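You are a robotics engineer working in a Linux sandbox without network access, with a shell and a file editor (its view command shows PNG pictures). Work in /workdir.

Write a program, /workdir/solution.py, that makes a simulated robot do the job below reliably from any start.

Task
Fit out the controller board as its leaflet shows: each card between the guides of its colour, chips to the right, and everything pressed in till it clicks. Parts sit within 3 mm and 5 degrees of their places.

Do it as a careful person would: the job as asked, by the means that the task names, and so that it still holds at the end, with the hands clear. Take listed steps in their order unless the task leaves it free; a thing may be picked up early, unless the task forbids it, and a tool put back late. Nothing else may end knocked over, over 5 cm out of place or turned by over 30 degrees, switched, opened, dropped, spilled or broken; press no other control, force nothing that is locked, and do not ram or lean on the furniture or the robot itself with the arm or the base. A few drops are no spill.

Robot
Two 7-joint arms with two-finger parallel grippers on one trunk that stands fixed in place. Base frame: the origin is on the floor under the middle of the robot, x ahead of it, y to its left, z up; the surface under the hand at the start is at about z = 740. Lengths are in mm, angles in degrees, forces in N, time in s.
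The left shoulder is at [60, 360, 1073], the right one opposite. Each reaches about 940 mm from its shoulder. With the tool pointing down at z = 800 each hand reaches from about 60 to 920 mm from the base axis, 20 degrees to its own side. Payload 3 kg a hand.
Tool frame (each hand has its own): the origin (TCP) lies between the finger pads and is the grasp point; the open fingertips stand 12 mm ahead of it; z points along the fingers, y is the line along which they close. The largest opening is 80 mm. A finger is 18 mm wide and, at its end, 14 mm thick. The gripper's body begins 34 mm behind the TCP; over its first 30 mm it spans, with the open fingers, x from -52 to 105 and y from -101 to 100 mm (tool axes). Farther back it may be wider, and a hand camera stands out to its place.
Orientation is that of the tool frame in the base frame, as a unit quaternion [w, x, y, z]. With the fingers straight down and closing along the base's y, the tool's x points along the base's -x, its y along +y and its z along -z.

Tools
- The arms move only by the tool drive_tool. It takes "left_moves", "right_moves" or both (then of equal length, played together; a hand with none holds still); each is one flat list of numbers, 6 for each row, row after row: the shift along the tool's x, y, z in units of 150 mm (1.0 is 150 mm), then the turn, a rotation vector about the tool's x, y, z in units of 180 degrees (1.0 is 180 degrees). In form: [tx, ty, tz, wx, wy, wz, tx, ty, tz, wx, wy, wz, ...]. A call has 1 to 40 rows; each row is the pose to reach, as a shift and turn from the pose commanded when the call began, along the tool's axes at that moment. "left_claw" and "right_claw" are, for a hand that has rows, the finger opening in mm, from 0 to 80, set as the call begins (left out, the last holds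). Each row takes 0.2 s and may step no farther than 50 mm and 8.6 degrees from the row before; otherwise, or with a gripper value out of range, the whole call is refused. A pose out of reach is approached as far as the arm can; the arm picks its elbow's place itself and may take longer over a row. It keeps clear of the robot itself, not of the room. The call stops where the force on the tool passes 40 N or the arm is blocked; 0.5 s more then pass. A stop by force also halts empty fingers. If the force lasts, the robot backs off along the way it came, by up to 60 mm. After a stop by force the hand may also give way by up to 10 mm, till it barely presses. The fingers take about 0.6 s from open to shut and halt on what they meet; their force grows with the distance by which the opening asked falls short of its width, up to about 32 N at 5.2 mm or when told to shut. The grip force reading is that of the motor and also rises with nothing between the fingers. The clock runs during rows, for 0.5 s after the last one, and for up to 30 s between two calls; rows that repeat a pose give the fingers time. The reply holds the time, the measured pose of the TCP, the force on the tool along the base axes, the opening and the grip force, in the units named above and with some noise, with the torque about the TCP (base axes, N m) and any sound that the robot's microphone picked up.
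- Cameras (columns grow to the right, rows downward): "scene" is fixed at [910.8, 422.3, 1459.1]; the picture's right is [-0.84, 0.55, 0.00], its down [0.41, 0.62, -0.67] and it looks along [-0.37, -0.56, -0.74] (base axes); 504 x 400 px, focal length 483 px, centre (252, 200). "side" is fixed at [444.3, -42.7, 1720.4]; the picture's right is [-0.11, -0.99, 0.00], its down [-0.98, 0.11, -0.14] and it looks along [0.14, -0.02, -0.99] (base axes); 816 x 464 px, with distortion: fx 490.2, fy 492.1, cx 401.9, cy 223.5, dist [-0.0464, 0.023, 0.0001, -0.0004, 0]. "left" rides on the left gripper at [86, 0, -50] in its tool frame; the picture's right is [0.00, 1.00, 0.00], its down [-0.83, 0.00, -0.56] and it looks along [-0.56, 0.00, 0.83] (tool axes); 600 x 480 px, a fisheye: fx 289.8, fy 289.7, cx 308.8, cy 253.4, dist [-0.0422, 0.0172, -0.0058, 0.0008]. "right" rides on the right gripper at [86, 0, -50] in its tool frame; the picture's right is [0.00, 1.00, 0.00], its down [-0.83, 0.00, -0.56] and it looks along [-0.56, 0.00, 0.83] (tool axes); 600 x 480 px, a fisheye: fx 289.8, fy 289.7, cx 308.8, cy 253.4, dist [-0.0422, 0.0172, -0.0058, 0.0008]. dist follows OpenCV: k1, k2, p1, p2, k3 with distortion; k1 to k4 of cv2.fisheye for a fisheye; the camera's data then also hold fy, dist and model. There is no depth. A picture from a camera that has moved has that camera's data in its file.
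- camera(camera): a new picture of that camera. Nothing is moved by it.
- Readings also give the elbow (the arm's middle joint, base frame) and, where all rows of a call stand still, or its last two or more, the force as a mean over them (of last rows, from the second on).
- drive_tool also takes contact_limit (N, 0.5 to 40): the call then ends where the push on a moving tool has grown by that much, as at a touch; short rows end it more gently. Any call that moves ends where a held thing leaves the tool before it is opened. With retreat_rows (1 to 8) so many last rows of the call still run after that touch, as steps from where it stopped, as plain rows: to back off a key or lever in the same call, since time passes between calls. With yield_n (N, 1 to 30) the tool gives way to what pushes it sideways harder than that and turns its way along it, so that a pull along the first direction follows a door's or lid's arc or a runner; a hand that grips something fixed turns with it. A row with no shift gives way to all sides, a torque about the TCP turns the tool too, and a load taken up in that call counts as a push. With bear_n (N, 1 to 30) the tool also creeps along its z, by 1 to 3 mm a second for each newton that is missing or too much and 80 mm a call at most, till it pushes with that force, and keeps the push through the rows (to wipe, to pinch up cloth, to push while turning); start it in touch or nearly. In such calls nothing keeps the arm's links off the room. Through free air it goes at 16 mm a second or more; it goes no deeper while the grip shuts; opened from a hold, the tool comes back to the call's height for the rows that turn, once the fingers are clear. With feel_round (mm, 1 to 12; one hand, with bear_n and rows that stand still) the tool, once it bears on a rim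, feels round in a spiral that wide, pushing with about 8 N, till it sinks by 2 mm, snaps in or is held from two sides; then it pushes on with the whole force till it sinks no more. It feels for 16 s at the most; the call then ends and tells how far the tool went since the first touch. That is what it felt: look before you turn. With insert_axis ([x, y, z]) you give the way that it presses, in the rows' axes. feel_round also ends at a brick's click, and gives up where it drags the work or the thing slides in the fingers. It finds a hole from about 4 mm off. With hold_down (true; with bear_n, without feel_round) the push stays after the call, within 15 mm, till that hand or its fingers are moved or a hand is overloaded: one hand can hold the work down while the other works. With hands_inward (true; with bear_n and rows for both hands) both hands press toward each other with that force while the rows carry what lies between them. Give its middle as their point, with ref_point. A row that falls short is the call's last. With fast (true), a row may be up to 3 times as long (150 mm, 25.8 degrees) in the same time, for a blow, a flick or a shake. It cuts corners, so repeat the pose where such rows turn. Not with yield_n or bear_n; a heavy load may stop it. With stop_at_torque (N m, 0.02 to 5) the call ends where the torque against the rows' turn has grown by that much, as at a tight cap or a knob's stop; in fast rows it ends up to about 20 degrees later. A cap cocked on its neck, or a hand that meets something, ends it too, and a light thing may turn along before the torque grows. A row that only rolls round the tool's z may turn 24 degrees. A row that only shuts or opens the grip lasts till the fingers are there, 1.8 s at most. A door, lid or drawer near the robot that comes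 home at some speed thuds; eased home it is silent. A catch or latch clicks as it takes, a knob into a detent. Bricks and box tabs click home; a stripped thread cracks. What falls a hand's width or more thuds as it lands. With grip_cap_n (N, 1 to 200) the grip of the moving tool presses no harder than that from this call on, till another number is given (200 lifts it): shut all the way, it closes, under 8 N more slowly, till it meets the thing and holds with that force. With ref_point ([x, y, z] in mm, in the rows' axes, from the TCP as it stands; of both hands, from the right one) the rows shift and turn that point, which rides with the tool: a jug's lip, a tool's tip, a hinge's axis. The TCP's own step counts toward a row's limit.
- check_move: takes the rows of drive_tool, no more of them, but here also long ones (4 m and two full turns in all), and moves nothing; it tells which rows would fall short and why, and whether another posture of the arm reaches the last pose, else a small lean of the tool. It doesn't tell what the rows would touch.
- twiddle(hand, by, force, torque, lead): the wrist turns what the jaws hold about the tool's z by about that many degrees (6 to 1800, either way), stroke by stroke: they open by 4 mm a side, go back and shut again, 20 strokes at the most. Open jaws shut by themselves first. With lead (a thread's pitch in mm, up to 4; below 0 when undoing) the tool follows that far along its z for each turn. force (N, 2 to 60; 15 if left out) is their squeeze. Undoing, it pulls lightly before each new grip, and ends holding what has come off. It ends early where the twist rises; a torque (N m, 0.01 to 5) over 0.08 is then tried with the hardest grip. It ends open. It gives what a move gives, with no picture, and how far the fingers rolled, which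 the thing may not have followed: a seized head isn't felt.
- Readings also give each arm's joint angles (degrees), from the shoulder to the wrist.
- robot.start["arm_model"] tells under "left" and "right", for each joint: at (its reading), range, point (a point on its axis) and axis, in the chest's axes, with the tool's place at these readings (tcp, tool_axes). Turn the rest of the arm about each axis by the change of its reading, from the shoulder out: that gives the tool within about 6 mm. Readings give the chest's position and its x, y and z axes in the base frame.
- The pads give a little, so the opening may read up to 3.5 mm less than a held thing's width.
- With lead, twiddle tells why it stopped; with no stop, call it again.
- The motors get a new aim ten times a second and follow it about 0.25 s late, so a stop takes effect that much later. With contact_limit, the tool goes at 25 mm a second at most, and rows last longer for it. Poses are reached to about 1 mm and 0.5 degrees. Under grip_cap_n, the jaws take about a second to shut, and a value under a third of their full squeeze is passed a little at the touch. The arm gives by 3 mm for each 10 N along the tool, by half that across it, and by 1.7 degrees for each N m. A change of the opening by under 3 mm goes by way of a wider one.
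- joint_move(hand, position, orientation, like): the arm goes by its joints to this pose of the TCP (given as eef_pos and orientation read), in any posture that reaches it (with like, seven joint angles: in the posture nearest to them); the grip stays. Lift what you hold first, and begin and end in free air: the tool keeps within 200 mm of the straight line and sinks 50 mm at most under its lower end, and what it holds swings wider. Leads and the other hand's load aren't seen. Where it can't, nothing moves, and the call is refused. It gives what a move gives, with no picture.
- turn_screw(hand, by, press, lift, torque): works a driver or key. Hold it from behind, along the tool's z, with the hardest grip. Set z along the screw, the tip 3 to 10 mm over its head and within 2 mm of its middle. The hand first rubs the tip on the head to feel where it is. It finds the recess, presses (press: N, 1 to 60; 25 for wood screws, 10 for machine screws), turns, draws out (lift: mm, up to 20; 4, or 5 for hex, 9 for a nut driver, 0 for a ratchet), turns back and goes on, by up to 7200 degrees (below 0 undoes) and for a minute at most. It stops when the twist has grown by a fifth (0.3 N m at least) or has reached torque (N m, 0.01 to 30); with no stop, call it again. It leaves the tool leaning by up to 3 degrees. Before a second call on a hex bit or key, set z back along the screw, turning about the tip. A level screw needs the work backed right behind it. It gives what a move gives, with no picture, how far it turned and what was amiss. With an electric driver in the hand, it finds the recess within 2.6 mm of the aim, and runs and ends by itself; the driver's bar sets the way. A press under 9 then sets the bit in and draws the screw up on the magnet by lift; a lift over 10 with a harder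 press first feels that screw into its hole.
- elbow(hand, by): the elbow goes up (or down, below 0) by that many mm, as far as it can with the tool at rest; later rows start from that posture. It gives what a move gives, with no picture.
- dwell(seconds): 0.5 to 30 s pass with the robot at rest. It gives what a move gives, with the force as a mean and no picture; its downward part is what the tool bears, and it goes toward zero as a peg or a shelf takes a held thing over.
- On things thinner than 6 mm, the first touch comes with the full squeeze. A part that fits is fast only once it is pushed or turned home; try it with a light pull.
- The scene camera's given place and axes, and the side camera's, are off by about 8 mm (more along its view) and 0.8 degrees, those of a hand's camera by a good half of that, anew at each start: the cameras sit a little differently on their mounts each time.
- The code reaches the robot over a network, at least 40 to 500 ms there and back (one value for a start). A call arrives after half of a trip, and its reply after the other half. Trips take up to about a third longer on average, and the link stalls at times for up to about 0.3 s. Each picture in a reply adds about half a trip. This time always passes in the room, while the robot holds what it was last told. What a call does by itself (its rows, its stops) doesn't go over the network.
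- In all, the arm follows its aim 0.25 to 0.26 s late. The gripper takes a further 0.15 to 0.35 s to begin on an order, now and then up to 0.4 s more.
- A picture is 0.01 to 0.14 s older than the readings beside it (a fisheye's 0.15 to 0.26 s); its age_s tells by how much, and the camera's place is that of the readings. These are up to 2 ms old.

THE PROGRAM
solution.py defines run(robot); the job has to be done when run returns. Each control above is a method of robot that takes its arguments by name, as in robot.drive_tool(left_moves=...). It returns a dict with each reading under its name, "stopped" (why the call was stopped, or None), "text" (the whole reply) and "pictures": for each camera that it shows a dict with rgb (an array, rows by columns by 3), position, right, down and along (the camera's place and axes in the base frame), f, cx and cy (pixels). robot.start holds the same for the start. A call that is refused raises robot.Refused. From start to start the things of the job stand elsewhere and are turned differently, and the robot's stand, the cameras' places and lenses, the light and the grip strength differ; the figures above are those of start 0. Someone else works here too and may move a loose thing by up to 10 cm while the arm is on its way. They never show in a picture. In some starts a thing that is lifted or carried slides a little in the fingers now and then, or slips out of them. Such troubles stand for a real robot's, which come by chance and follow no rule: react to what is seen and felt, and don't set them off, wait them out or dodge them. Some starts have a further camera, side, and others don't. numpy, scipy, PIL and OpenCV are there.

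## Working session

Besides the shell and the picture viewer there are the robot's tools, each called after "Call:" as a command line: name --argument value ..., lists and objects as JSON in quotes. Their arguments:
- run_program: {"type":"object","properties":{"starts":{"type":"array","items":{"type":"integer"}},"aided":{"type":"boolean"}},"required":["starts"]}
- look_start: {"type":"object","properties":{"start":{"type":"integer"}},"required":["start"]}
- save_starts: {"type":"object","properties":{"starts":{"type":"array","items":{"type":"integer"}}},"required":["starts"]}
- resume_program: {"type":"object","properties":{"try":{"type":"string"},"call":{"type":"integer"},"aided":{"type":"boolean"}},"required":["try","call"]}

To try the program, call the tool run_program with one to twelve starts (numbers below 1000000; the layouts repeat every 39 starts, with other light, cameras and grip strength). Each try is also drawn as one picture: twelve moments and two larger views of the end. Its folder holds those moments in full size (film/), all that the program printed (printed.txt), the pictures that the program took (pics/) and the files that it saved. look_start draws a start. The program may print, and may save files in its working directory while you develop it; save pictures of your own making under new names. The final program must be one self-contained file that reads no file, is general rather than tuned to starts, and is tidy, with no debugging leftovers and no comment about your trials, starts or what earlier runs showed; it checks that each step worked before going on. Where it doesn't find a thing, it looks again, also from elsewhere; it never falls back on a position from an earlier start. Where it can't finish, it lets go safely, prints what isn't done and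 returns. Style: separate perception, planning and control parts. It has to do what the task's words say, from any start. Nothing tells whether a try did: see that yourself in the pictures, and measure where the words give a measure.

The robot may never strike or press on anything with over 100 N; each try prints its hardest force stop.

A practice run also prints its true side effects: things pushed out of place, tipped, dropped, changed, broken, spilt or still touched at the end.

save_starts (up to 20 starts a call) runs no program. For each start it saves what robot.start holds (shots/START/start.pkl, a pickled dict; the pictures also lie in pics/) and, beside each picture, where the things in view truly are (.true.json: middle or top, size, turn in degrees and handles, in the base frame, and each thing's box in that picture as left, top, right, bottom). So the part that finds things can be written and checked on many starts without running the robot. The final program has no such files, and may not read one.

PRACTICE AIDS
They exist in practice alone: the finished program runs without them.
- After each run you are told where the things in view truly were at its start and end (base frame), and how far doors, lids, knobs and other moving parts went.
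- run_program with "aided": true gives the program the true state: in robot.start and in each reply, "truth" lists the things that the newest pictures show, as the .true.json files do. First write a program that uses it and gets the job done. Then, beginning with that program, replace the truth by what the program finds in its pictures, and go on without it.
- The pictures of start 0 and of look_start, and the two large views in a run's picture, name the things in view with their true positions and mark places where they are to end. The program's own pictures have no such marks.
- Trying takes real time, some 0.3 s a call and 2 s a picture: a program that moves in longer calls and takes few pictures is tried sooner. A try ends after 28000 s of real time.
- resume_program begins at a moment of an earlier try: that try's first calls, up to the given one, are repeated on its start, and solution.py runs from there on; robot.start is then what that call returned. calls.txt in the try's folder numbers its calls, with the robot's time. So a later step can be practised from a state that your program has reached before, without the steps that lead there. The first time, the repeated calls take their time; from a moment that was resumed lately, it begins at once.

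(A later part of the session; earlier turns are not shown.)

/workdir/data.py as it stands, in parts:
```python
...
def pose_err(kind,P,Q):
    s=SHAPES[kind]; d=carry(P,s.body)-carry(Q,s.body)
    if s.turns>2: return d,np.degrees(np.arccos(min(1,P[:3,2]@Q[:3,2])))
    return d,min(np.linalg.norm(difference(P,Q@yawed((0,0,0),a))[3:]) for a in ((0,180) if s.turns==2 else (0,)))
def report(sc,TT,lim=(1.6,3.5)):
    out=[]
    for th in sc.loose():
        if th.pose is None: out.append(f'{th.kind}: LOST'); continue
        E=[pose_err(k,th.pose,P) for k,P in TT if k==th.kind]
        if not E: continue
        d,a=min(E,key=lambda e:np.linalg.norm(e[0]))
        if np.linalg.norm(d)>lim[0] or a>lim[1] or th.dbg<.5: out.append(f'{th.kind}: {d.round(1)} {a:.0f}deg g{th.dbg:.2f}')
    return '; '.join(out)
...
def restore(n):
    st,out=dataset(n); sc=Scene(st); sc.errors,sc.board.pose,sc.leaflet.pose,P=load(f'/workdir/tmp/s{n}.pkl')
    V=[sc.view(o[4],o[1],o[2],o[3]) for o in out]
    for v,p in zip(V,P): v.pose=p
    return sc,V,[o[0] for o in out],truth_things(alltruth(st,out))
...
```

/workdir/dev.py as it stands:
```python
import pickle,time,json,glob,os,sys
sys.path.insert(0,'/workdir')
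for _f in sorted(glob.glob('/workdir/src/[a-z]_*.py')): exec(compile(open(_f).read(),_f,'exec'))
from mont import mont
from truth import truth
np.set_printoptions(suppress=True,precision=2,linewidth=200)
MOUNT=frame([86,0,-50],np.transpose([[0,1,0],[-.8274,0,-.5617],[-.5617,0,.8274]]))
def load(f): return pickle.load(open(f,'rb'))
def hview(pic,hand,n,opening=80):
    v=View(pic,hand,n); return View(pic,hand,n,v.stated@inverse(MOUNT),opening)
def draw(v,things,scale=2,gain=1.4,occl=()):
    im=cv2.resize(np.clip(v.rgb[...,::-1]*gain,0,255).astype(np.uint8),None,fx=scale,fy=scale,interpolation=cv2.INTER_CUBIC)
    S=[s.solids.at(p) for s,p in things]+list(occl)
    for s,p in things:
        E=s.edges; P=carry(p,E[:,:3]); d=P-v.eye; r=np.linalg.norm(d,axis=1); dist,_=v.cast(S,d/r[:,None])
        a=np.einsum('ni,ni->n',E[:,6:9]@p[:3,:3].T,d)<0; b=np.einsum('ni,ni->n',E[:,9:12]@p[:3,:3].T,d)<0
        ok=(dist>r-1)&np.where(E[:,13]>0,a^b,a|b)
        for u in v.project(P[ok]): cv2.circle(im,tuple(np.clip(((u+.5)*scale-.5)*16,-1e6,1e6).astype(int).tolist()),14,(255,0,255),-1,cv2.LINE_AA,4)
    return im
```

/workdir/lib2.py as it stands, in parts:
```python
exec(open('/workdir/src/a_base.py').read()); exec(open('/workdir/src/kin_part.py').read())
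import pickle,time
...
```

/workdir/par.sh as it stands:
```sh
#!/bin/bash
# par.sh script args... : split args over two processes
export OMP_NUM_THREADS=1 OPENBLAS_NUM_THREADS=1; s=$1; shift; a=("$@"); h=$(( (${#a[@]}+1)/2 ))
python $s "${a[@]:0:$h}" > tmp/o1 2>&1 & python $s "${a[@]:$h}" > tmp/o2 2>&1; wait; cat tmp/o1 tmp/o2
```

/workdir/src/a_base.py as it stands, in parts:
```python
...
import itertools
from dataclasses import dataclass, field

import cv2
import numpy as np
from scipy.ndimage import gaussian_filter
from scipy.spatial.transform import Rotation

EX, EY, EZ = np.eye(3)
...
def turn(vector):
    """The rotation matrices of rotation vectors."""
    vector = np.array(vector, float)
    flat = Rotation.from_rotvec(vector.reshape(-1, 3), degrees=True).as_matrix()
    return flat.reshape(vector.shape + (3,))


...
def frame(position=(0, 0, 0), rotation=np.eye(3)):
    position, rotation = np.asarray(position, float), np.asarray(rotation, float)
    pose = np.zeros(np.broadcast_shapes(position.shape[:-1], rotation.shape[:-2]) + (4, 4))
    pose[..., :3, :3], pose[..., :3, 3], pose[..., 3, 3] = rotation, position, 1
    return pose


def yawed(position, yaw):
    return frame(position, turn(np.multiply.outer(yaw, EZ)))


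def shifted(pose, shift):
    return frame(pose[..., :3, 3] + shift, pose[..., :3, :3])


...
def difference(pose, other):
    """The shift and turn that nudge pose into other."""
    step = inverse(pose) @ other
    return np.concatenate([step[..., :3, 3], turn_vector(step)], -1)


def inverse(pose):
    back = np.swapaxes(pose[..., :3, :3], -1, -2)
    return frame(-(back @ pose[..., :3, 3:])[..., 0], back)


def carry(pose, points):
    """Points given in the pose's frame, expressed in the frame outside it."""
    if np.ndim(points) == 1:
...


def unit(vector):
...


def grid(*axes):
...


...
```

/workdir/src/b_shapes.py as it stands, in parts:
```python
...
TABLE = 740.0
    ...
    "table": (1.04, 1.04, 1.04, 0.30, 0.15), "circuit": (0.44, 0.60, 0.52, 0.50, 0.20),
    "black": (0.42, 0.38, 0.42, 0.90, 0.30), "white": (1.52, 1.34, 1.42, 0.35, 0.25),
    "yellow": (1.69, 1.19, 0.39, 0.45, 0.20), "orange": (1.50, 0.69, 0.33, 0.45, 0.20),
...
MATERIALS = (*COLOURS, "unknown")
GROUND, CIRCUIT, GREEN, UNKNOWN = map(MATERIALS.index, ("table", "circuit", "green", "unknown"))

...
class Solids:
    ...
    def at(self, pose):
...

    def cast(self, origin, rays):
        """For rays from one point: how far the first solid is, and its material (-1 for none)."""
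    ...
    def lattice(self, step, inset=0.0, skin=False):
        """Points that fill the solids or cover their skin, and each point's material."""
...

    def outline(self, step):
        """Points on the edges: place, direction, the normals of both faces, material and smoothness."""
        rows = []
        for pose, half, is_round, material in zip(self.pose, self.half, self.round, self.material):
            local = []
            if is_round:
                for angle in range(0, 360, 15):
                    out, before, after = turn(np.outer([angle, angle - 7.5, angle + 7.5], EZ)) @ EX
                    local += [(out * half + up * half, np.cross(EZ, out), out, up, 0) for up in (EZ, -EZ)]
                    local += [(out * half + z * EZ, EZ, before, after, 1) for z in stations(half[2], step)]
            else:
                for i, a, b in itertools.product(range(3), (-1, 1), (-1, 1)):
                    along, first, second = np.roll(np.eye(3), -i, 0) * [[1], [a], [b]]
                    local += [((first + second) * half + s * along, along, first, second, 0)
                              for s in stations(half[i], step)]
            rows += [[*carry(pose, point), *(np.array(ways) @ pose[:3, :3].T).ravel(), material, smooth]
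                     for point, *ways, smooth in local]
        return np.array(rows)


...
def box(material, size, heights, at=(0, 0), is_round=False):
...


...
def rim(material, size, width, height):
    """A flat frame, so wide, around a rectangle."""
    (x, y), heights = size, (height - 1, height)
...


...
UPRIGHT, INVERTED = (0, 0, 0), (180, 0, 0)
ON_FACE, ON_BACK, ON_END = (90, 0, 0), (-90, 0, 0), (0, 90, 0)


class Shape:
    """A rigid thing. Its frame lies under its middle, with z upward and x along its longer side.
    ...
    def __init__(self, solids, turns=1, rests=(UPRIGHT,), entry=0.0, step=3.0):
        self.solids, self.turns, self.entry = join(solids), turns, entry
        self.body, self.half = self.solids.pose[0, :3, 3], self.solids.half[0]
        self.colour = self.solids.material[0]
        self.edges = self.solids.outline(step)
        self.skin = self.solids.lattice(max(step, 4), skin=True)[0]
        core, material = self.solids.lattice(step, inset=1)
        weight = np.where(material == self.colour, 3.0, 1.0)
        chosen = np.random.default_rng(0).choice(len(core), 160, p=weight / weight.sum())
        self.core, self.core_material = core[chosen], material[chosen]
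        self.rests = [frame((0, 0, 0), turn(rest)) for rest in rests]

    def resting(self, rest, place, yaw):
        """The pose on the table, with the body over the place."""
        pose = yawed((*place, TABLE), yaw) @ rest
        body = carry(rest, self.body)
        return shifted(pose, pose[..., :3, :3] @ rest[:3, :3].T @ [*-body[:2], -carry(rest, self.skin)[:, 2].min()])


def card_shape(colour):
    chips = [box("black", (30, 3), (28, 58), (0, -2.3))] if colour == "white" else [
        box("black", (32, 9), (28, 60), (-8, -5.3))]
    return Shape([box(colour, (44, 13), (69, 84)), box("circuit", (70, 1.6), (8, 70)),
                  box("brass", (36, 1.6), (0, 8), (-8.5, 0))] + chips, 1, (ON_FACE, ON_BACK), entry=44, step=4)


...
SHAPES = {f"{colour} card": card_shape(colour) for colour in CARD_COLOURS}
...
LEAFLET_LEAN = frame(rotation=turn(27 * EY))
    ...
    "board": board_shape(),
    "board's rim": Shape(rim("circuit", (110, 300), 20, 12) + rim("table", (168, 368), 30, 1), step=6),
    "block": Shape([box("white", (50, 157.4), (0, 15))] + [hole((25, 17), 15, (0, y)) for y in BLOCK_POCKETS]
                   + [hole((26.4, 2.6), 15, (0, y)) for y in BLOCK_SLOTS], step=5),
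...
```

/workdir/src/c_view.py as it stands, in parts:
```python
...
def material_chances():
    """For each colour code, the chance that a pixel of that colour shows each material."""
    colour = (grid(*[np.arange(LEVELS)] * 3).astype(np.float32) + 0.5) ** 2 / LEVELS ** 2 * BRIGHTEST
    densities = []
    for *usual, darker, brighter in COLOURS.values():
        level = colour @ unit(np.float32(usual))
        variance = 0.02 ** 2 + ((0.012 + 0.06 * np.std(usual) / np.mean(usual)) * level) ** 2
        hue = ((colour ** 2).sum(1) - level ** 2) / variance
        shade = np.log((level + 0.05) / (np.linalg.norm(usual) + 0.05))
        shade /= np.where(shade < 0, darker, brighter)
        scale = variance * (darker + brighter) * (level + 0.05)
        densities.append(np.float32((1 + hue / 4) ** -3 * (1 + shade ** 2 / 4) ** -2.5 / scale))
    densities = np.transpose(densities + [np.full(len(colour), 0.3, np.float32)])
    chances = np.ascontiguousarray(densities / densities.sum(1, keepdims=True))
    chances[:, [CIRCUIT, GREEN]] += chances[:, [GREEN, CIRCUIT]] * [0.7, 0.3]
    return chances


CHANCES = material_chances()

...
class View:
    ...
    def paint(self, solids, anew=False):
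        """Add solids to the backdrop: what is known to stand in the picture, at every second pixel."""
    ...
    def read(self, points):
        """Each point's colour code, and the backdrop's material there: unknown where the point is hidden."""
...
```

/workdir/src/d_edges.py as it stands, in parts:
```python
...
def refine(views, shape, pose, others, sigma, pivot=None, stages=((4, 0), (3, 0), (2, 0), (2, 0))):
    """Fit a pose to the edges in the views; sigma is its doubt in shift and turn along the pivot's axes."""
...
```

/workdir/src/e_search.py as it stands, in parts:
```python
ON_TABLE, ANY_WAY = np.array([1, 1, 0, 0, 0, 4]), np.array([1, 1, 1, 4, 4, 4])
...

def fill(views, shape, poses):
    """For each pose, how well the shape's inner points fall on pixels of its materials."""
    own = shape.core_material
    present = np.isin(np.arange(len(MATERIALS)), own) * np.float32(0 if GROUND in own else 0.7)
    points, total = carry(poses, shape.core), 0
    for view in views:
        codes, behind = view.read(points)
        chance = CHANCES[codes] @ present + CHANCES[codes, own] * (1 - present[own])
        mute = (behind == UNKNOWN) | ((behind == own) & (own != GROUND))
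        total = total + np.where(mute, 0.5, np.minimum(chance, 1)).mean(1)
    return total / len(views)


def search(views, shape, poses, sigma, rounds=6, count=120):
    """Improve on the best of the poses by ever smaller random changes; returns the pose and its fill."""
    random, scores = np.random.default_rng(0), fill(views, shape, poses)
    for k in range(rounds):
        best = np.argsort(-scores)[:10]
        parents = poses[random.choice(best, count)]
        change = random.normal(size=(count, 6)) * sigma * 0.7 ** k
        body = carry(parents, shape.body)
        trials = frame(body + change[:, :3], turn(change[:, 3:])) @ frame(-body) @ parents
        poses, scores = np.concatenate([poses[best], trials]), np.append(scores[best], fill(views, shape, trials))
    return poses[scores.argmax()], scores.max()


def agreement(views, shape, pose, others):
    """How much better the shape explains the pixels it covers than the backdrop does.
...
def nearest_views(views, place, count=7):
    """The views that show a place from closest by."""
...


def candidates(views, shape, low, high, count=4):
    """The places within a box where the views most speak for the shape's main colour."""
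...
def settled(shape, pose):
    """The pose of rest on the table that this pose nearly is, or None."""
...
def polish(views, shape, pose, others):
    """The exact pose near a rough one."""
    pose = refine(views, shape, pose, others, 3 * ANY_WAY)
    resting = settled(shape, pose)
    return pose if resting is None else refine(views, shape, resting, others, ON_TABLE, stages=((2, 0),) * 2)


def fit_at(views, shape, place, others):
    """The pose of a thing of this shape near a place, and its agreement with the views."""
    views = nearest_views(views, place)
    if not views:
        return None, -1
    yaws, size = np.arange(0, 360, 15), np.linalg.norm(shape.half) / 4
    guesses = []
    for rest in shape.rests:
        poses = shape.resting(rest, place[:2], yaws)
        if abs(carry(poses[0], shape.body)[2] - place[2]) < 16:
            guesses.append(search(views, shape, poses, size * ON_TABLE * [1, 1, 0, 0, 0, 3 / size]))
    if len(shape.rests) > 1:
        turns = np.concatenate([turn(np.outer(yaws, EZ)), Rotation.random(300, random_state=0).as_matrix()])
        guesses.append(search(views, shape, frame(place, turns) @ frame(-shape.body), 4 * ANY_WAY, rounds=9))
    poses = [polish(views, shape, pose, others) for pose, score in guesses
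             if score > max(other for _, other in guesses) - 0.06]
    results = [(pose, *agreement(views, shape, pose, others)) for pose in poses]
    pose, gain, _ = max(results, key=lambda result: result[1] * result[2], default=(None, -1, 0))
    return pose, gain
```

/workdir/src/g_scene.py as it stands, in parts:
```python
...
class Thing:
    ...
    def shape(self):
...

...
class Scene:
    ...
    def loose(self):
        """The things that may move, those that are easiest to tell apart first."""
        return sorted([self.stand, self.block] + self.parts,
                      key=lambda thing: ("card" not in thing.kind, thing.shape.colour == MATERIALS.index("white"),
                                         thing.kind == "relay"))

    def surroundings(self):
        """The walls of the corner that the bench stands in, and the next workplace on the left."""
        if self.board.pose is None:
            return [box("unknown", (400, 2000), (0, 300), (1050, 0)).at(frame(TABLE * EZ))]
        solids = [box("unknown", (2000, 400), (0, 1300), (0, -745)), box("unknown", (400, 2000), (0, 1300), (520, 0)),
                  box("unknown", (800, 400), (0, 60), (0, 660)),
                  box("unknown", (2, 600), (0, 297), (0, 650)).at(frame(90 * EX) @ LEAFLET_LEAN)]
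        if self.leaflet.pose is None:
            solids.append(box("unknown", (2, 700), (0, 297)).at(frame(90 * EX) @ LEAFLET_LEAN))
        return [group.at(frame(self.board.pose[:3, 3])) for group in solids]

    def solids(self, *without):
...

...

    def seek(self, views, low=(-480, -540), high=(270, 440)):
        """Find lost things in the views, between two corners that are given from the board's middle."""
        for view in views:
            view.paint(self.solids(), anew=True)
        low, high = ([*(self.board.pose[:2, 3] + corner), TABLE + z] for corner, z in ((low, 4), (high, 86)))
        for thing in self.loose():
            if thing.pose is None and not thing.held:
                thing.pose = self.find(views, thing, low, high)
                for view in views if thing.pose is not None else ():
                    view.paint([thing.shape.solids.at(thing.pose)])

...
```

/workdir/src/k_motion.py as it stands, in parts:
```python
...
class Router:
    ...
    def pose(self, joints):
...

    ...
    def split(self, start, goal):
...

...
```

```bash
cd /workdir; cat > t_bias.py <<'EOF'
from data import *
R={}
for n in map(int,sys.argv[1:]):
    sc,V,tags,TT=restore(n); S=[v for v,t in zip(V,tags) if t=='survey']
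    for v in S: v.paint(sc.solids(),True)
    D=[]
    for kind,P in TT:
        s=SHAPES[kind]; c=carry(P,s.body); N=nearest_views(S,c); O=sc.solids()+[SHAPES[k].solids.at(p) for k,p in TT if p is not P]
        Q=refine(N,s,P,O,3*ANY_WAY); d=difference(P@frame(s.body),Q@frame(s.body))
        R.setdefault(kind,[]).append([*d,agreement(N,s,Q,O)[0]])
        if kind in('relay','capacitor','memory cell','orange plug','block'): D.append(carry(Q,s.body)-c)
    print(n,np.median(D,0),np.std(D,0))
for k,v in R.items(): print(k,np.median(v,0),np.std(v,0))
EOF
./par.sh t_bias.py $(cat N13)
```

```text
432 [ 0.82  0.07 -0.11] [0.4  0.31 0.33]
433 [-0.31  0.12 -0.25] [0.24 0.51 0.4 ]
434 [-0.07 -0.66 -0.48] [0.14 0.48 0.3 ]
436 [-0.13  0.45 -0.17] [0.11 0.27 0.41]
437 [ 0.03 -0.16 -0.33] [0.18 0.31 0.38]
440 [-0.18  0.01 -0.14] [0.39 0.38 0.73]
white card [-0.25 -0.08 -0.31  0.1  -0.59  0.04  0.58] [0.4  0.68 0.08 0.34 0.33 0.16 0.03]
red card [-0.22  0.32 -0.51  0.22 -0.36  0.24  0.5 ] [0.28 0.49 0.1  0.25 0.25 0.15 0.03]
yellow card [-0.44 -0.17 -0.67  0.21 -0.11 -0.18  0.48] [0.48 0.67 0.2  0.38 0.19 0.31 0.02]
green card [-0.07 -0.16 -0.57  0.45 -0.72  0.09  0.42] [0.29 0.48 0.21 0.25 0.12 0.18 0.02]
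blue card [-0.35 -0.38 -0.53  0.2  -0.54  0.07  0.36] [0.32 0.74 0.15 0.2  0.31 0.26 0.04]
fuse [ 0.48  0.05 -0.47  0.84  0.13 -0.25  0.74] [1.25 0.57 0.43 1.65 1.05 1.6  0.12]
relay [-0.36 -0.32 -0.45 -0.06 -0.21  0.4   0.74] [0.3  0.54 0.14 0.66 0.4  0.7  0.11]
green plug [ 0.    0.02 -0.38 -0.49  0.35  0.07  0.52] [0.41 0.61 0.36 0.59 1.44 1.35 0.09]
orange plug [ 0.29 -0.21 -0.52 -0.62  0.45 -0.01  0.6 ] [0.39 0.61 0.24 1.11 0.31 1.09 0.05]
capacitor [-0.36 -0.06  0.51 -0.02  0.47  1.24  0.62] [0.25 0.32 0.39 0.19 0.53 3.23 0.02]
memory cell [ 0.22 -0.02  0.06 -0.12  0.12  0.43  0.7 ] [0.25 0.57 0.45 0.21 0.36 0.98 0.04]
stand [-0.48 -0.07 -0.42 -0.46 -0.65  0.16  0.75] [0.48 0.48 0.52 0.22 0.25 0.1  0.01]
block [-0.19 -0.36 -0.21  0.2   0.09  0.05  0.85] [0.2  0.48 0.17 0.08 0.06 0.07 0.01]
441 [ 0.15 -0.41 -0.27] [0.3  0.46 0.33]
444 [ 0.46 -0.67  0.33] [0.62 0.45 0.45]
450 [-0.06  0.17 -0.68] [0.29 0.31 0.57]
451 [ 0.49  0.38 -0.18] [0.69 0.29 0.59]
455 [ 0.38 -0.03 -0.09] [0.23 0.46 0.29]
456 [-0.63 -0.34 -0.46] [0.23 0.44 0.51]
white card [ 0.02  0.8  -0.38  0.17 -0.28  0.04  0.58] [0.23 0.91 0.32 0.47 0.35 0.31 0.03]
red card [-0.16  0.23 -0.48  0.26 -0.13  0.27  0.53] [0.25 0.6  0.29 0.35 0.45 0.29 0.02]
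yellow card [-0.51  0.45 -0.44  0.19 -0.13 -0.1   0.49] [0.66 0.87 0.54 0.4  0.23 0.24 0.06]
green card [ 0.09  0.17 -0.44  0.42 -0.53  0.06  0.43] [0.54 0.75 0.32 0.45 0.51 0.36 0.03]
blue card [-0.35  0.03 -0.4   0.71 -0.09 -0.14  0.38] [0.56 0.73 0.38 0.39 0.57 0.37 0.03]
relay [-0.1  -0.01 -0.36  0.07 -0.46  0.13  0.68] [0.6  0.52 0.3  0.62 0.47 0.5  0.06]
fuse [-0.07  0.27 -0.28  0.32  0.05 -0.03  0.73] [0.52 0.32 0.62 2.71 3.12 1.39 0.16]
green plug [-0.36 -0.14 -0.67  0.35  0.06 -0.25  0.57] [0.46 0.29 0.58 0.5  0.29 0.77 0.06]
orange plug [ 0.33  0.11 -0.36  0.83 -0.37 -0.25  0.61] [0.58 0.4  0.54 1.07 0.66 1.24 0.04]
capacitor [-0.33 -0.13  0.34  0.37 -0.06 -1.26  0.64] [0.61 0.73 0.53 1.19 0.54 3.2  0.06]
memory cell [-0.28 -0.26  0.5  -0.05 -0.33 -0.45  0.7 ] [0.39 0.56 0.34 0.2  0.24 2.23 0.03]
stand [-0.2   0.26 -0.06 -0.22 -0.57  0.09  0.75] [0.41 0.83 0.15 0.18 0.4  0.27 0.01]
block [ 0.   -0.41 -0.15  0.15  0.04 -0.    0.84] [0.21 0.37 0.22 0.16 0.16 0.1  0.01]
```

```bash
cd /workdir; cat > t_dbg.py <<'EOF'
from data import *
n=int(sys.argv[1]); sc,V,tags,TT=restore(n); S=[v for v,t in zip(V,tags) if t=='survey']
for v in S: v.paint(sc.solids(),True)
for kind,P in TT:
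    s=SHAPES[kind]; c=carry(P,s.body); O=sc.solids(); b=sc.board.pose[:2,3]
    t=time.time(); C=list(candidates(S,s,[*(b+(-480,-540)),744],[*(b+(270,440)),826])); 
    print(kind,[(p-c).round().tolist() for p in C],round(time.time()-t,1))
    if not C: continue
    place=min(C,key=lambda p:np.linalg.norm(p-c)); N=nearest_views(S,place); a=agreement(N,s,P,O)
    print('    truth',fill(N,s,P[None]).round(2),round(a[0],2),round(a[0]*a[1]))
    yaws=np.arange(0,360,15); size=np.linalg.norm(s.half)/4
    G=[search(N,s,s.resting(r,place[:2],yaws),np.array([size,size,0,0,0,12])) for r in s.rests]
    turns = np.concatenate([turn(np.outer(yaws, EZ)), Rotation.random(300, random_state=0).as_matrix()])
    G.append(search(N, s, frame(place, turns) @ frame(-s.body), 4 * ANY_WAY, rounds=9))
    for g,f in G:
        if f<max(x[1] for x in G)-.06: continue
        q=polish(N,s,g,O); a=agreement(N,s,q,O); e0=pose_err(kind,g,P); e=pose_err(kind,q,P)
        print('   ',round(f,2),e0[0].round(),round(e0[1]),'->',e[0].round(),round(e[1]),round(a[0],2),round(a[0]*a[1]))
EOF
python t_dbg.py 436
```

```text
white card [[15.0, -250.0, -64.0], [14.0, -303.0, -62.0], [12.0, -339.0, -67.0], [245.0, -469.0, -53.0]] 0.5
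    truth [0.57] 0.44 2417
    0.83 [   8. -246.  -75.] 168 -> [   8. -243.  -75.] 168 0.05 1316
    0.83 [   9. -245.  -75.] 96 -> [   9. -245.  -75.] 96 0.1 2865
    0.86 [  12. -248.  -69.] 114 -> [  12. -248.  -70.] 117 0.25 3516
red card [[2.0, 0.0, -7.0], [-20.0, 6.0, -11.0], [-5.0, 2.0, -41.0], [124.0, -206.0, -57.0]] 0.5
    truth [0.65] 0.51 6800
    0.7 [ 10.  -7. -72.] 87 -> [  8.  -7. -72.] 88 0.09 3036
    0.7 [  9.  -6. -75.] 174 -> [  7.  -7. -75.] 172 0.2 6506
    0.75 [ -1.   2. -11.] 175 -> [-1.  1. -8.] 176 0.42 6521
yellow card [[165.0, -441.0, -74.0], [-121.0, -211.0, -74.0], [1.0, 3.0, -6.0], [-11.0, 16.0, -21.0]] 0.5
    truth [0.67] 0.36 4797
    0.74 [ 1.  3. -8.] 33 -> [ 1.  3. -5.] 28 0.3 2983
green card [[172.0, -395.0, -67.0], [16.0, -2.0, -5.0], [-11.0, 5.0, -30.0], [15.0, -34.0, -31.0]] 0.5
    truth [0.77] 0.37 5035
    0.77 [ 33.   3. -72.] 125 -> [ 32.   3. -72.] 127 0.16 5058
    0.78 [ 11.  -8. -75.] 176 -> [  9.  -7. -75.] 178 0.21 6701
    0.82 [ 11.  -1. -10.] 13 -> [11. -1. -9.] 12 0.28 3929
blue card [[10.0, -2.0, -5.0], [-15.0, 9.0, -10.0], [-6.0, 19.0, -26.0]] 0.5
    truth [0.51] 0.38 4626
    0.65 [ 23.  -1. -72.] 168 -> [ 22.  -0. -72.] 171 0.08 2251
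    0.63 [ 21.  -3. -75.] 93 -> [ 21.  -4. -75.] 93 0.07 2019
    0.64 [ 13.   4. -16.] 41 -> [ 11.   4. -15.] 43 0.17 2020
relay [[109.0, 44.0, -10.0], [109.0, -9.0, -9.0], [107.0, -45.0, -13.0], [339.0, -175.0, 1.0]] 0.5
    truth [0.68] 0.77 2549
    0.97 [115.  -9.   0.] 12 -> [118.  -8.   0.] 16 0.87 5735
    0.98 [109. -11. -17.] 92 -> [110. -10. -17.] 91 0.85 7350
    0.98 [105.  -7. -14.] 91 -> [102.  -8. -20.] 73 0.92 6489
    0.98 [107.  -7. -11.] 180 -> [108.  -7. -11.] 174 0.81 5593
    0.98 [105.  -6. -13.] 92 -> [104.  -7. -18.] 77 0.91 6672
fuse [[287.0, -230.0, 4.0], [1.0, -0.0, 3.0], [126.0, 213.0, 72.0], [110.0, 219.0, 69.0]] 0.5
    truth [0.82] 0.71 3598
    0.84 [-1. -0.  0.] 2 -> [-0. -1.  0.] 0 0.73 3670
    0.9 [1. 0. 2.] 64 -> [-0.  0.  4.] 58 0.68 2069
relay [[-232.0, 221.0, -10.0], [-232.0, 168.0, -9.0], [-234.0, 132.0, -13.0], [-2.0, 2.0, 1.0]] 0.4
    truth [0.96] 0.82 7341
    0.97 [-2.  1.  0.] 84 -> [ 0. -0. -0.] 76 0.78 6520
    0.93 [  2.  -2. -11.] 180 -> [ 2.  0. -4.] 174 0.73 5648
    0.98 [-1.  1.  2.] 173 -> [-1.  0. -2.] 168 0.76 5807
fuse [[3.0, 1.0, 2.0], [-283.0, 231.0, 1.0], [-158.0, 444.0, 69.0], [-174.0, 449.0, 66.0]] 0.4
    truth [0.69] 0.51 2520
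    0.88 [ 5. -2. -2.] 57 -> [ 5. -2. -2.] 56 0.79 3928
    0.92 [ 3. -1.  3.] 140 -> [ 3. -1.  4.] 138 0.78 1995
green plug [[0.0, 3.0, -5.0], [-155.0, 396.0, 57.0], [-179.0, 403.0, 34.0], [-4.0, 18.0, 12.0]] 0.4
    truth [0.78] 0.54 2582
    0.8 [1. 2. 0.] 0 -> [ 1.  1. -0.] 2 0.57 2707
    0.79 [ 0. -1. -3.] 90 -> [ 1. -2. -3.] 90 0.52 2541
    0.8 [ 1.  2. -3.] 7 -> [ 1.  1. -0.] 2 0.57 2706
orange plug [[1.0, -0.0, -5.0], [17.0, 225.0, 5.0], [-2.0, 9.0, 14.0], [6.0, -16.0, -15.0]] 0.5
    truth [0.82] 0.62 1965
    0.83 [0. 1. 0.] 5 -> [-0.  1. -0.] 1 0.62 1955
    0.85 [ 1. -1. -8.] 170 -> [ 0.  0. -9.] 171 0.68 2048
capacitor [[-0.0, 2.0, -13.0], [-18.0, 447.0, 50.0], [116.0, 241.0, 4.0], [1.0, 464.0, -5.0]] 0.4
    truth [0.65] 0.6 5109
    0.68 [-1. -0.  0.] 0 -> [-1. -0.  0.] 0 0.6 5122
    0.68 [-1.  2.  0.] 180 -> [-0. -0.  0.] 180 0.3 2602
    0.69 [ 0. -0. -5.] 174 -> [-0. -0. -4.] 179 0.35 2863
memory cell [[-1.0, 1.0, -7.0], [-4.0, 9.0, 11.0]] 0.5
    truth [0.71] 0.68 2217
    0.77 [-1.  1.  0.] 0 -> [-0.  0.  0.] 0 0.68 2226
    0.77 [-0.  2.  0.] 180 -> [-0.  0.  0.] 180 0.46 1512
    0.78 [-1.  1. -3.] 5 -> [-0.  0.  0.] 0 0.68 2227
stand [[14.0, -40.0, 2.0], [-309.0, -109.0, 34.0], [-315.0, -293.0, 40.0], [-309.0, -364.0, 30.0]] 0.5
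    truth [0.58] 0.52 39944
    0.59 [ -0. -11.   0.] 1 -> [-3. -9.  0.] 0 0.48 37511
    0.62 [ 17. -46. -14.] 97 -> [ 17. -46. -14.] 96 0.63 19492
block [[0.0, -5.0, 10.0], [233.0, -183.0, 19.0], [1.0, -81.0, 7.0], [-108.0, -7.0, 22.0]] 0.4
    truth [0.88] 0.85 37253
    0.89 [-1.  1.  0.] 180 -> [-0.  1. -0.] 180 0.73 31945
    0.89 [-0.  0.  4.] 180 -> [-0.  1. -0.] 180 0.73 31945
```

```bash
cd /workdir; python - <<'EOF'
s=open('src/b_shapes.py').read()
a=s.index('        core, material = self.solids.lattice(step, inset=1)'); b=s.index('        self.rests = ')
s=s[:a]+s[b:]
s=s.replace('''    def resting(self, rest, place, yaw):''','''    @cached_property
    def patches(self):
        """Bits of the skin: place, normal times area, material, and from which of the WAYS each is seen."""
        points, normals, materials = self.solids.surface(600)
        seen = np.transpose([self.solids.cast(eye, unit(points - eye))[0] > np.linalg.norm(points - eye, axis=1) - 0.05
                             for eye in WAYS * 2000])
        kept = np.flatnonzero(seen.any(1))
        kept = kept[np.linspace(0, len(kept) - 1, 240).astype(int)]
        return points[kept], normals[kept] * seen.any(1).sum() / 240, materials[kept], (seen[kept] | (normals[kept] @ WAYS.T < 0)).T

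    def resting(self, rest, place, yaw):''')
s=s.replace('''    def outline(self, step):''','''    def surface(self, count):
        """About so many points spread evenly over the faces: place, normal times area, and material."""
        areas = 4 * self.half.prod(1, keepdims=True) / self.half * np.where(self.round, np.pi / 4, 1)[:, None]
        ends = np.cumsum(np.repeat(areas, 2))
        face = np.searchsorted(ends, (np.arange(count) + 0.5) / count * ends[-1])
        solid, normals = face // 6, np.eye(3)[face // 2 % 3] * (face % 2 * 2 - 1)[:, None]
        local = np.where(normals, normals, np.outer(np.arange(count), [0.8192, 0.6710, 0.5497]) % 1 * 2 - 1)
        rounded = self.round[solid]
        local[rounded, :2] = unit(local[rounded, :2]) * np.abs(local[rounded, :2]).max(1, keepdims=True)
        normals = np.where((rounded & (normals[:, 2] == 0))[:, None], local * [1, 1, 0], normals)
        points, normals = ((self.pose[solid, :3, :3] @ v[..., None])[..., 0] for v in (local * self.half[solid], normals))
        return points + self.pose[solid, :3, 3], normals * ends[-1] / count, self.material[solid]

    def outline(self, step):''')
s=s.replace('''ON_FACE, ON_BACK, ON_END = (90, 0, 0), (-90, 0, 0), (0, 90, 0)
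''','''ON_FACE, ON_BACK, ON_END = (90, 0, 0), (-90, 0, 0), (0, 90, 0)
WAYS = unit(np.array([way for way in grid(*[range(-2, 3)] * 3) if np.abs(way).max() == 2]))
''')
s=s.replace('''    "board's rim": Shape(rim("circuit", (110, 300), 20, 12) + rim("table", (168, 368), 30, 1), step=6),
''','''    "board's rim": Shape(rim("circuit", (110, 300), 20, 12) + rim("table", (168, 368), 12, 1), step=6),
''')
open('src/b_shapes.py','w').write(s)
s=open('src/a_base.py').read()
s=s.replace('from dataclasses import dataclass, field\n','from dataclasses import dataclass\nfrom functools import cached_property\n')
open('src/a_base.py','w').write(s)
s=open('src/e_search.py').read()
a=s.index('def fill('); b=s.index('def search(')
s=s[:a]+'''def merit(views, shape, poses):
    """For each pose, the area of skin in square mm whose pixels the shape explains better than the backdrop."""
    points, normals, own, seen = shape.patches
    points, total = carry(poses, points), 0
    for view in views:
        way = unit(carry(inverse(poses), view.eye) - shape.body)
        area = (way @ normals.T).clip(0) * seen[(way @ WAYS.T).argmax(1)]
        codes, behind = view.read(points)
        gain = CHANCES[codes, own] - np.where(own == GROUND, 0.5, CHANCES[codes, behind])
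        total = total + (area * gain * (behind != UNKNOWN)).sum(1)
    return total


'''+s[b:]
s=s.replace('fill(views','merit(views').replace('and its fill','and its merit')
a=s.index('def fit_at(')
s=s[:a]+'''def fit_at(views, shape, place, others):
    """The pose of a thing of this shape near a place, and its agreement with the views."""
    views = nearest_views(views, place)
    if not views:
        return None, -1
    size, starts = min(np.linalg.norm(shape.half) / 4, 15), []
    for yaws in np.split(np.arange(0, 360, 10), 4)[:max(4 // shape.turns, 1)]:
        starts += [(shape.resting(rest, place[:2], yaws), np.array([size, size, 0, 0, 0, 10])) for rest in shape.rests]
        if shape.entry:
            starts.append((yawed(place, yaws) @ frame(-shape.body), np.array([size, size, size, 2, 2, 10])))
    if shape.entry:
        starts.append((frame(place, Rotation.random(300, random_state=0).as_matrix()) @ frame(-shape.body), 4 * ANY_WAY))
    guesses = [search(views, shape, poses, sigma, rounds=3, count=50) + (sigma,) for poses, sigma in starts
               if abs(carry(poses[0], shape.body)[2] - place[2]) < 20]
    guesses = [search(views, shape, pose[None], sigma * 0.6)
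               for pose, _, sigma in sorted(guesses, key=lambda guess: -guess[1])[:4]]
    poses = [polish(views, shape, pose, others) for pose, score in guesses
             if score > 0.8 * max(other for _, other in guesses)]
    results = [(pose, *agreement(views, shape, pose, others)) for pose in poses]
    pose, gain, _ = max(results, default=(None, -1, 0),
                        key=lambda result: result[1] * result[2] * (1 if settled(shape, result[0]) is None else 1.05))
    return pose, gain
'''
open('src/e_search.py','w').write(s)
s=open('src/g_scene.py').read()
a=s.index('        return sorted([self.stand'); b=s.index('    def surroundings')
s=s[:a]+'''        return [self.stand, self.block] + sorted(self.parts, key=lambda part: part.kind == "relay")

'''+s[b:]
s=s.replace('''box("unknown", (800, 400), (0, 60), (0, 660)),''','''box("unknown", (800, 400), (0, 60), (0, 660)), box("unknown", (800, 2000), (0, 0.2), (-840, 0)),''').replace('low=(-480, -540)','low=(-440, -540)')
open('src/g_scene.py','w').write(s)
EOF
cat > t_scene.py <<'EOF'
from data import *
for n in map(int,sys.argv[1:]):
    sc,V,tags,TT=restore(n); S=[v for v,t in zip(V,tags) if t=='survey']; t=time.time()
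    sc.seek(S)
    print(n,round(time.time()-t,1),report(sc,TT),flush=True)
    pickle.dump([t.pose for t in sc.loose()],open(f'tmp/p{n}.pkl','wb'))
EOF
sed -i 's/th.dbg<.5/th.dbg<.42/' data.py; ./par.sh t_scene.py $(cat N13)
```

```text
432 31.7 stand: [-0.1 -4.   0. ] 0deg g0.50; white card: [ 219.9 -290.   -71.5] 20deg g0.63; yellow card: [ 130.9 -418.3  -85.5] 102deg g0.56; blue card: [-0.3  1.2 -0.4] 1deg g0.40; fuse: [1.8 0.5 0.5] 0deg g0.67; fuse: [-123.   412.    76.8] 122deg g0.63; green plug: [-0.2 -1.1 -8.3] 175deg g0.50; relay: [272.   78.8 -17. ] 91deg g0.60
433 30.7 white card: [ 179.5 -459.2  -66.1] 136deg g0.54; yellow card: [-111.5 -155.5  -85.1] 172deg g0.53; green card: [ 355.2 -303.3  -67.4] 29deg g0.49; blue card: LOST; fuse: [118.1  20.5  74.4] 92deg g0.60; fuse: [-1.1 -1.1  0.5] 0deg g0.54; orange plug: [-0.  -0.1 -8. ] 174deg g0.63; green plug: [-345.3  303.9   45.4] 124deg g0.50
434 29.6 white card: [414.6 302.1 -73.4] 14deg g0.75; yellow card: [  85.8 -376.1  -79. ] 152deg g0.57; green card: [  61.8 -467.   -73.7] 59deg g0.45; blue card: LOST; fuse: [ 81.1 321.1  77.1] 74deg g0.66; orange plug: [ 0.4 -0.7 -7.8] 179deg g0.58; green plug: [-49.  457.6  46.8] 122deg g0.42
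436 31.7 white card: [ 253.2 -474.3  -59. ] 139deg g0.51; yellow card: [-129.  -211.1  -84.8] 140deg g0.52; green card: [ 172.3 -402.4  -69.9] 71deg g0.46; blue card: LOST; fuse: [ 4.6 -2.2 -1.8] 56deg g0.78; fuse: [126.3 209.6  75. ] 87deg g0.53; orange plug: [ 0.6  0.2 -9. ] 173deg g0.68; green plug: [-166.9  400.1   46.2] 165deg g0.41
437 29.8 white card: [ 275.1 -399.7  -61.5] 128deg g0.59; yellow card: [ -16.  -247.7  -84.8] 135deg g0.54; green card: [-0.6 -0.2 -0.7] 1deg g0.41; blue card: LOST; fuse: [  5.3 244.2  79.3] 112deg g0.60; green plug: [ 0.3 -0.2 -8.8] 177deg g0.41
440 33.4 white card: [162.7 141.7 -65.7] 109deg g0.46; yellow card: [  74.7 -220.   -80. ] 17deg g0.66; blue card: LOST; fuse: [-68.7 214.2  72.3] 117deg g0.60; green plug: [ 0.3 -0.3 -8.1] 174deg g0.59
441 31.1 white card: [ -84.  -359.1  -61. ] 58deg g0.37; yellow card: [ 157.5 -396.   -80.5] 21deg g0.43; green card: [ 202.2 -407.7  -81.9] 14deg g0.41; blue card: [ 0.9 -0.3 -0.6] 1deg g0.36; fuse: [-8.4 -1.5 -0.4] 135deg g0.73; fuse: [-96.1 221.9  70.2] 114deg g0.50; green plug: [-189.9  403.8   49.1] 136deg g0.46; relay: [480.5 403.2 -18.1] 85deg g0.81
444 32.3 white card: [ 218.2 -341.7  -71.6] 113deg g0.59; yellow card: [  35.4 -417.3  -85.4] 48deg g0.55; blue card: [-0.3  0.4 -0.4] 0deg g0.35; memory cell: [ 0.6 -1.8  0. ] 0deg g0.75; capacitor: [ 1.1 -1.3  0. ] 0deg g0.70; fuse: [ 26.7 195.9  75.9] 93deg g0.60; relay: [471.7 471.7 -17. ] 93deg g0.70
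450 33.3 white card: [ 194.6 -420.9  -56.3] 50deg g0.45; yellow card: [  13.  -220.1  -80.6] 53deg g0.47; green card: [ 337.  -399.7  -72.6] 8deg g0.57; blue card: LOST; fuse: [-60.  202.5  75.2] 107deg g0.66; orange plug: [  0.2  -1.3 -10.8] 170deg g0.63; green plug: LOST
451 29.8 white card: [  29.  -511.6  -53.2] 57deg g0.46; yellow card: [  47.8 -340.3  -82.4] 155deg g0.60; green card: [  62.1 -300.5  -81.6] 159deg g0.37; blue card: [-0.5  0.8 -0.4] 2deg g0.35; capacitor: [ 1.5 -0.6  0. ] 0deg g0.65; fuse: [-51.2 334.8  73. ] 106deg g0.57; green plug: [-0.3 -0.9 -9. ] 175deg g0.66; relay: [516.4 357.8 -19.3] 86deg g0.69
455 30.0 white card: [ 173.5 -414.   -62.1] 147deg g0.43; yellow card: [ 113.5 -404.   -80.6] 125deg g0.79; blue card: [ 0.5  0.9 -0.1] 1deg g0.36; fuse: [-106.7  408.9   69.6] 88deg g0.68; orange plug: [ 1.2 -0.7 -7.5] 170deg g0.56
456 30.3 stand: [-0.4 -1.8 -0. ] 0deg g0.51; white card: [455.3 321.3 -71.6] 164deg g0.68; red card: [ 0.2  1.7 -8. ] 32deg g0.42; yellow card: [ 101.1 -403.2  -88.7] 31deg g0.72; green card: [ 166.8 -284.7  -79.9] 125deg g0.47; blue card: [-0.8 -0.7 -1.6] 1deg g0.37; green plug: [ 0.9 -1.  -9.3] 172deg g0.48
```

```bash
cd /workdir; python - <<'EOF'
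s=open('src/b_shapes.py').read()
s=s.replace('''GROUND, CIRCUIT, GREEN, UNKNOWN = map(MATERIALS.index, ("table", "circuit", "green", "unknown"))''','''GROUND, CIRCUIT, UNKNOWN = map(MATERIALS.index, ("table", "circuit", "unknown"))
# A material, another that it is easily taken for, and how much that one counts for it.
LOOKALIKES = (("circuit", "green", 0.7), ("green", "circuit", 0.3), ("blue", "navy", 0.7), ("navy", "blue", 0.5),
              ("white", "black", 0.3), ("yellow", "brass", 0.5), ("brass", "yellow", 0.7))''')
s=s.replace('''        self.rests = [''','''        self.corners = self.skin[ConvexHull(self.skin).vertices]
        self.rests = [''')
a=s.index('    def resting('); b=s.index('def card_shape')
s=s[:a]+'''    def clearance(self, poses):
        """How high the lowest point is above the table."""
        return (poses[..., 2, :3] @ self.corners.T).min(-1) + poses[..., 2, 3] - TABLE

    def resting(self, rest, place, yaw):
        """The pose on the table, with the body over the place."""
        pose = yawed((*place, TABLE), yaw) @ rest @ frame(-self.body)
        return shifted(pose, -np.multiply.outer(self.clearance(pose), EZ))


'''+s[b:]
s=s.replace('"black": (0.42, 0.38, 0.42, 0.90, 0.30), "white": (1.52, 1.34, 1.42, 0.35, 0.25)','"black": (0.42, 0.38, 0.42, 0.90, 0.25), "white": (1.52, 1.34, 1.42, 0.40, 0.25)')
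open('src/b_shapes.py','w').write(s)
s=open('src/a_base.py').read()
s=s.replace('from scipy.spatial.transform','from scipy.spatial import ConvexHull\nfrom scipy.spatial.transform')
open('src/a_base.py','w').write(s)
s=open('src/c_view.py').read()
a=s.index('    chances = np.ascont'); b=s.index('CHANCES = ')
s=s[:a]+'''    mix = np.eye(len(MATERIALS), dtype=np.float32)
    for material, lookalike, share in LOOKALIKES:
        mix[MATERIALS.index(lookalike), MATERIALS.index(material)] = share
    return densities / densities.sum(1, keepdims=True) @ mix


'''+s[b:]
open('src/c_view.py','w').write(s)
s=open('src/e_search.py').read()
s=s.replace('''        poses, scores = np.concatenate([poses[best], trials])''','''        trials = above_table(shape, trials)
        poses, scores = np.concatenate([poses[best], trials])''')
s=s.replace('''def search(''','''def above_table(shape, poses):
    return shifted(poses, np.multiply.outer((-shape.clearance(poses)).clip(0), EZ))


def search(''').replace('''    random, scores = np.random''','''    poses = above_table(shape, poses)
    random, scores = np.random''')
s=s.replace('''    return pose if resting is None else refine(views, shape, resting, others, ON_TABLE, stages=((2, 0),) * 2)''','''    if resting is None:
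        return above_table(shape, pose)
    return refine(views, shape, resting, others, ON_TABLE, stages=((2, 0),) * 2)''')
open('src/e_search.py','w').write(s)
s=open('src/g_scene.py').read()
a=s.index('        low, high = ([*')
s=s[:a]+'''        low, high = self.board.pose[:2, 3] + [low, high]
        for thing in self.loose():
            if thing.pose is None and not thing.held:
                thing.pose = self.find(views, thing, low, high)
                for view in views if thing.pose is not None else ():
                    view.paint([thing.shape.solids.at(thing.pose)])

    def find(self, views, thing, low, high):
        layers = [(TABLE + 4, TABLE + 38), (TABLE + 38, TABLE + 66), (TABLE + 70, TABLE + 95)]
        for bottom, top in layers[::-1] if "card" in thing.kind else layers:
            for place in candidates(views, thing.shape, (*low, bottom), (*high, top)):
                pose, gain = fit_at(views, thing.shape, place, self.solids())
                thing.dbg = gain
                if gain > 0.33:
                    return pose
        return None
'''
s=s.replace('box("unknown", (2, 600), (0, 297), (0, 650)).at(frame(90 * EX) @ LEAFLET_LEAN)','box("unknown", (200, 600), (0, 297), (100, 620)).at(frame(90 * EX) @ LEAFLET_LEAN)')
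open('src/g_scene.py','w').write(s)
EOF
./par.sh t_scene.py $(cat N13)
```

```text
432 27.0 stand: [-0.2 -5.   0. ] 0deg g0.51; white card: [ 0.1  1.  -0.2] 180deg g0.56; fuse: [1.8 0.6 0.5] 0deg g0.78; relay: [271.9  78.8 -17. ] 91deg g0.82
433 27.1 yellow card: [-0.6 -0.8 -1.3] 1deg g0.50; fuse: [-1.1 -1.2  0.5] 0deg g0.76; green plug: [ 2.   2.4 -3. ] 90deg g0.59
434 28.0 green card: [ 0.1 -0.8 -0.6] 1deg g0.41
436 29.1 green card: [-0.2 -0.  -0.6] 1deg g0.41; fuse: [ 4.6 -2.2 -1.8] 56deg g0.85
437 29.9 green card: [-0.5 -0.3 -0.7] 0deg g0.41; blue card: [-0.2 -0.6 -1. ] 1deg g0.41; green plug: [253.   56.   -0.1] 176deg g0.41
440 28.5 green card: [ 0.2  0.2 -0.2] 1deg g0.41; fuse: [-7.5 -4.2 -0.3] 120deg g0.89
441 26.9 fuse: [-0.5 -9.9  0.3] 144deg g0.84; fuse: [-8.4 -1.5  0.1] 135deg g0.83
444 27.9 memory cell: [ 0.6 -1.8  0. ] 0deg g0.75; capacitor: [ 1.  -1.3  0. ] 0deg g0.72; relay: [ 314.3 -180.1  -17. ] 91deg g0.78
450 29.8 green card: [ 0.1 -0.9 -0.6] 1deg g0.39
451 28.4 white card: [-0.1  1.5 -0.2] 180deg g0.45; green card: [-0.8  0.6  0. ] 1deg g0.40; capacitor: [ 1.6 -0.7  0. ] 0deg g0.70; fuse: [ 9.3 -3.  -0.4] 149deg g0.87
455 29.1 fuse: [ 5.4 -4.8 -0.3] 92deg g0.86
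456 26.8 stand: [-0.4 -1.8 -0. ] 0deg g0.51; white card: [ 407.7 -291.5  -22.6] 157deg g0.55; yellow card: [-1.  -0.7 -2.2] 180deg g0.47; blue card: [-0.8 -0.7 -1.6] 1deg g0.47
```

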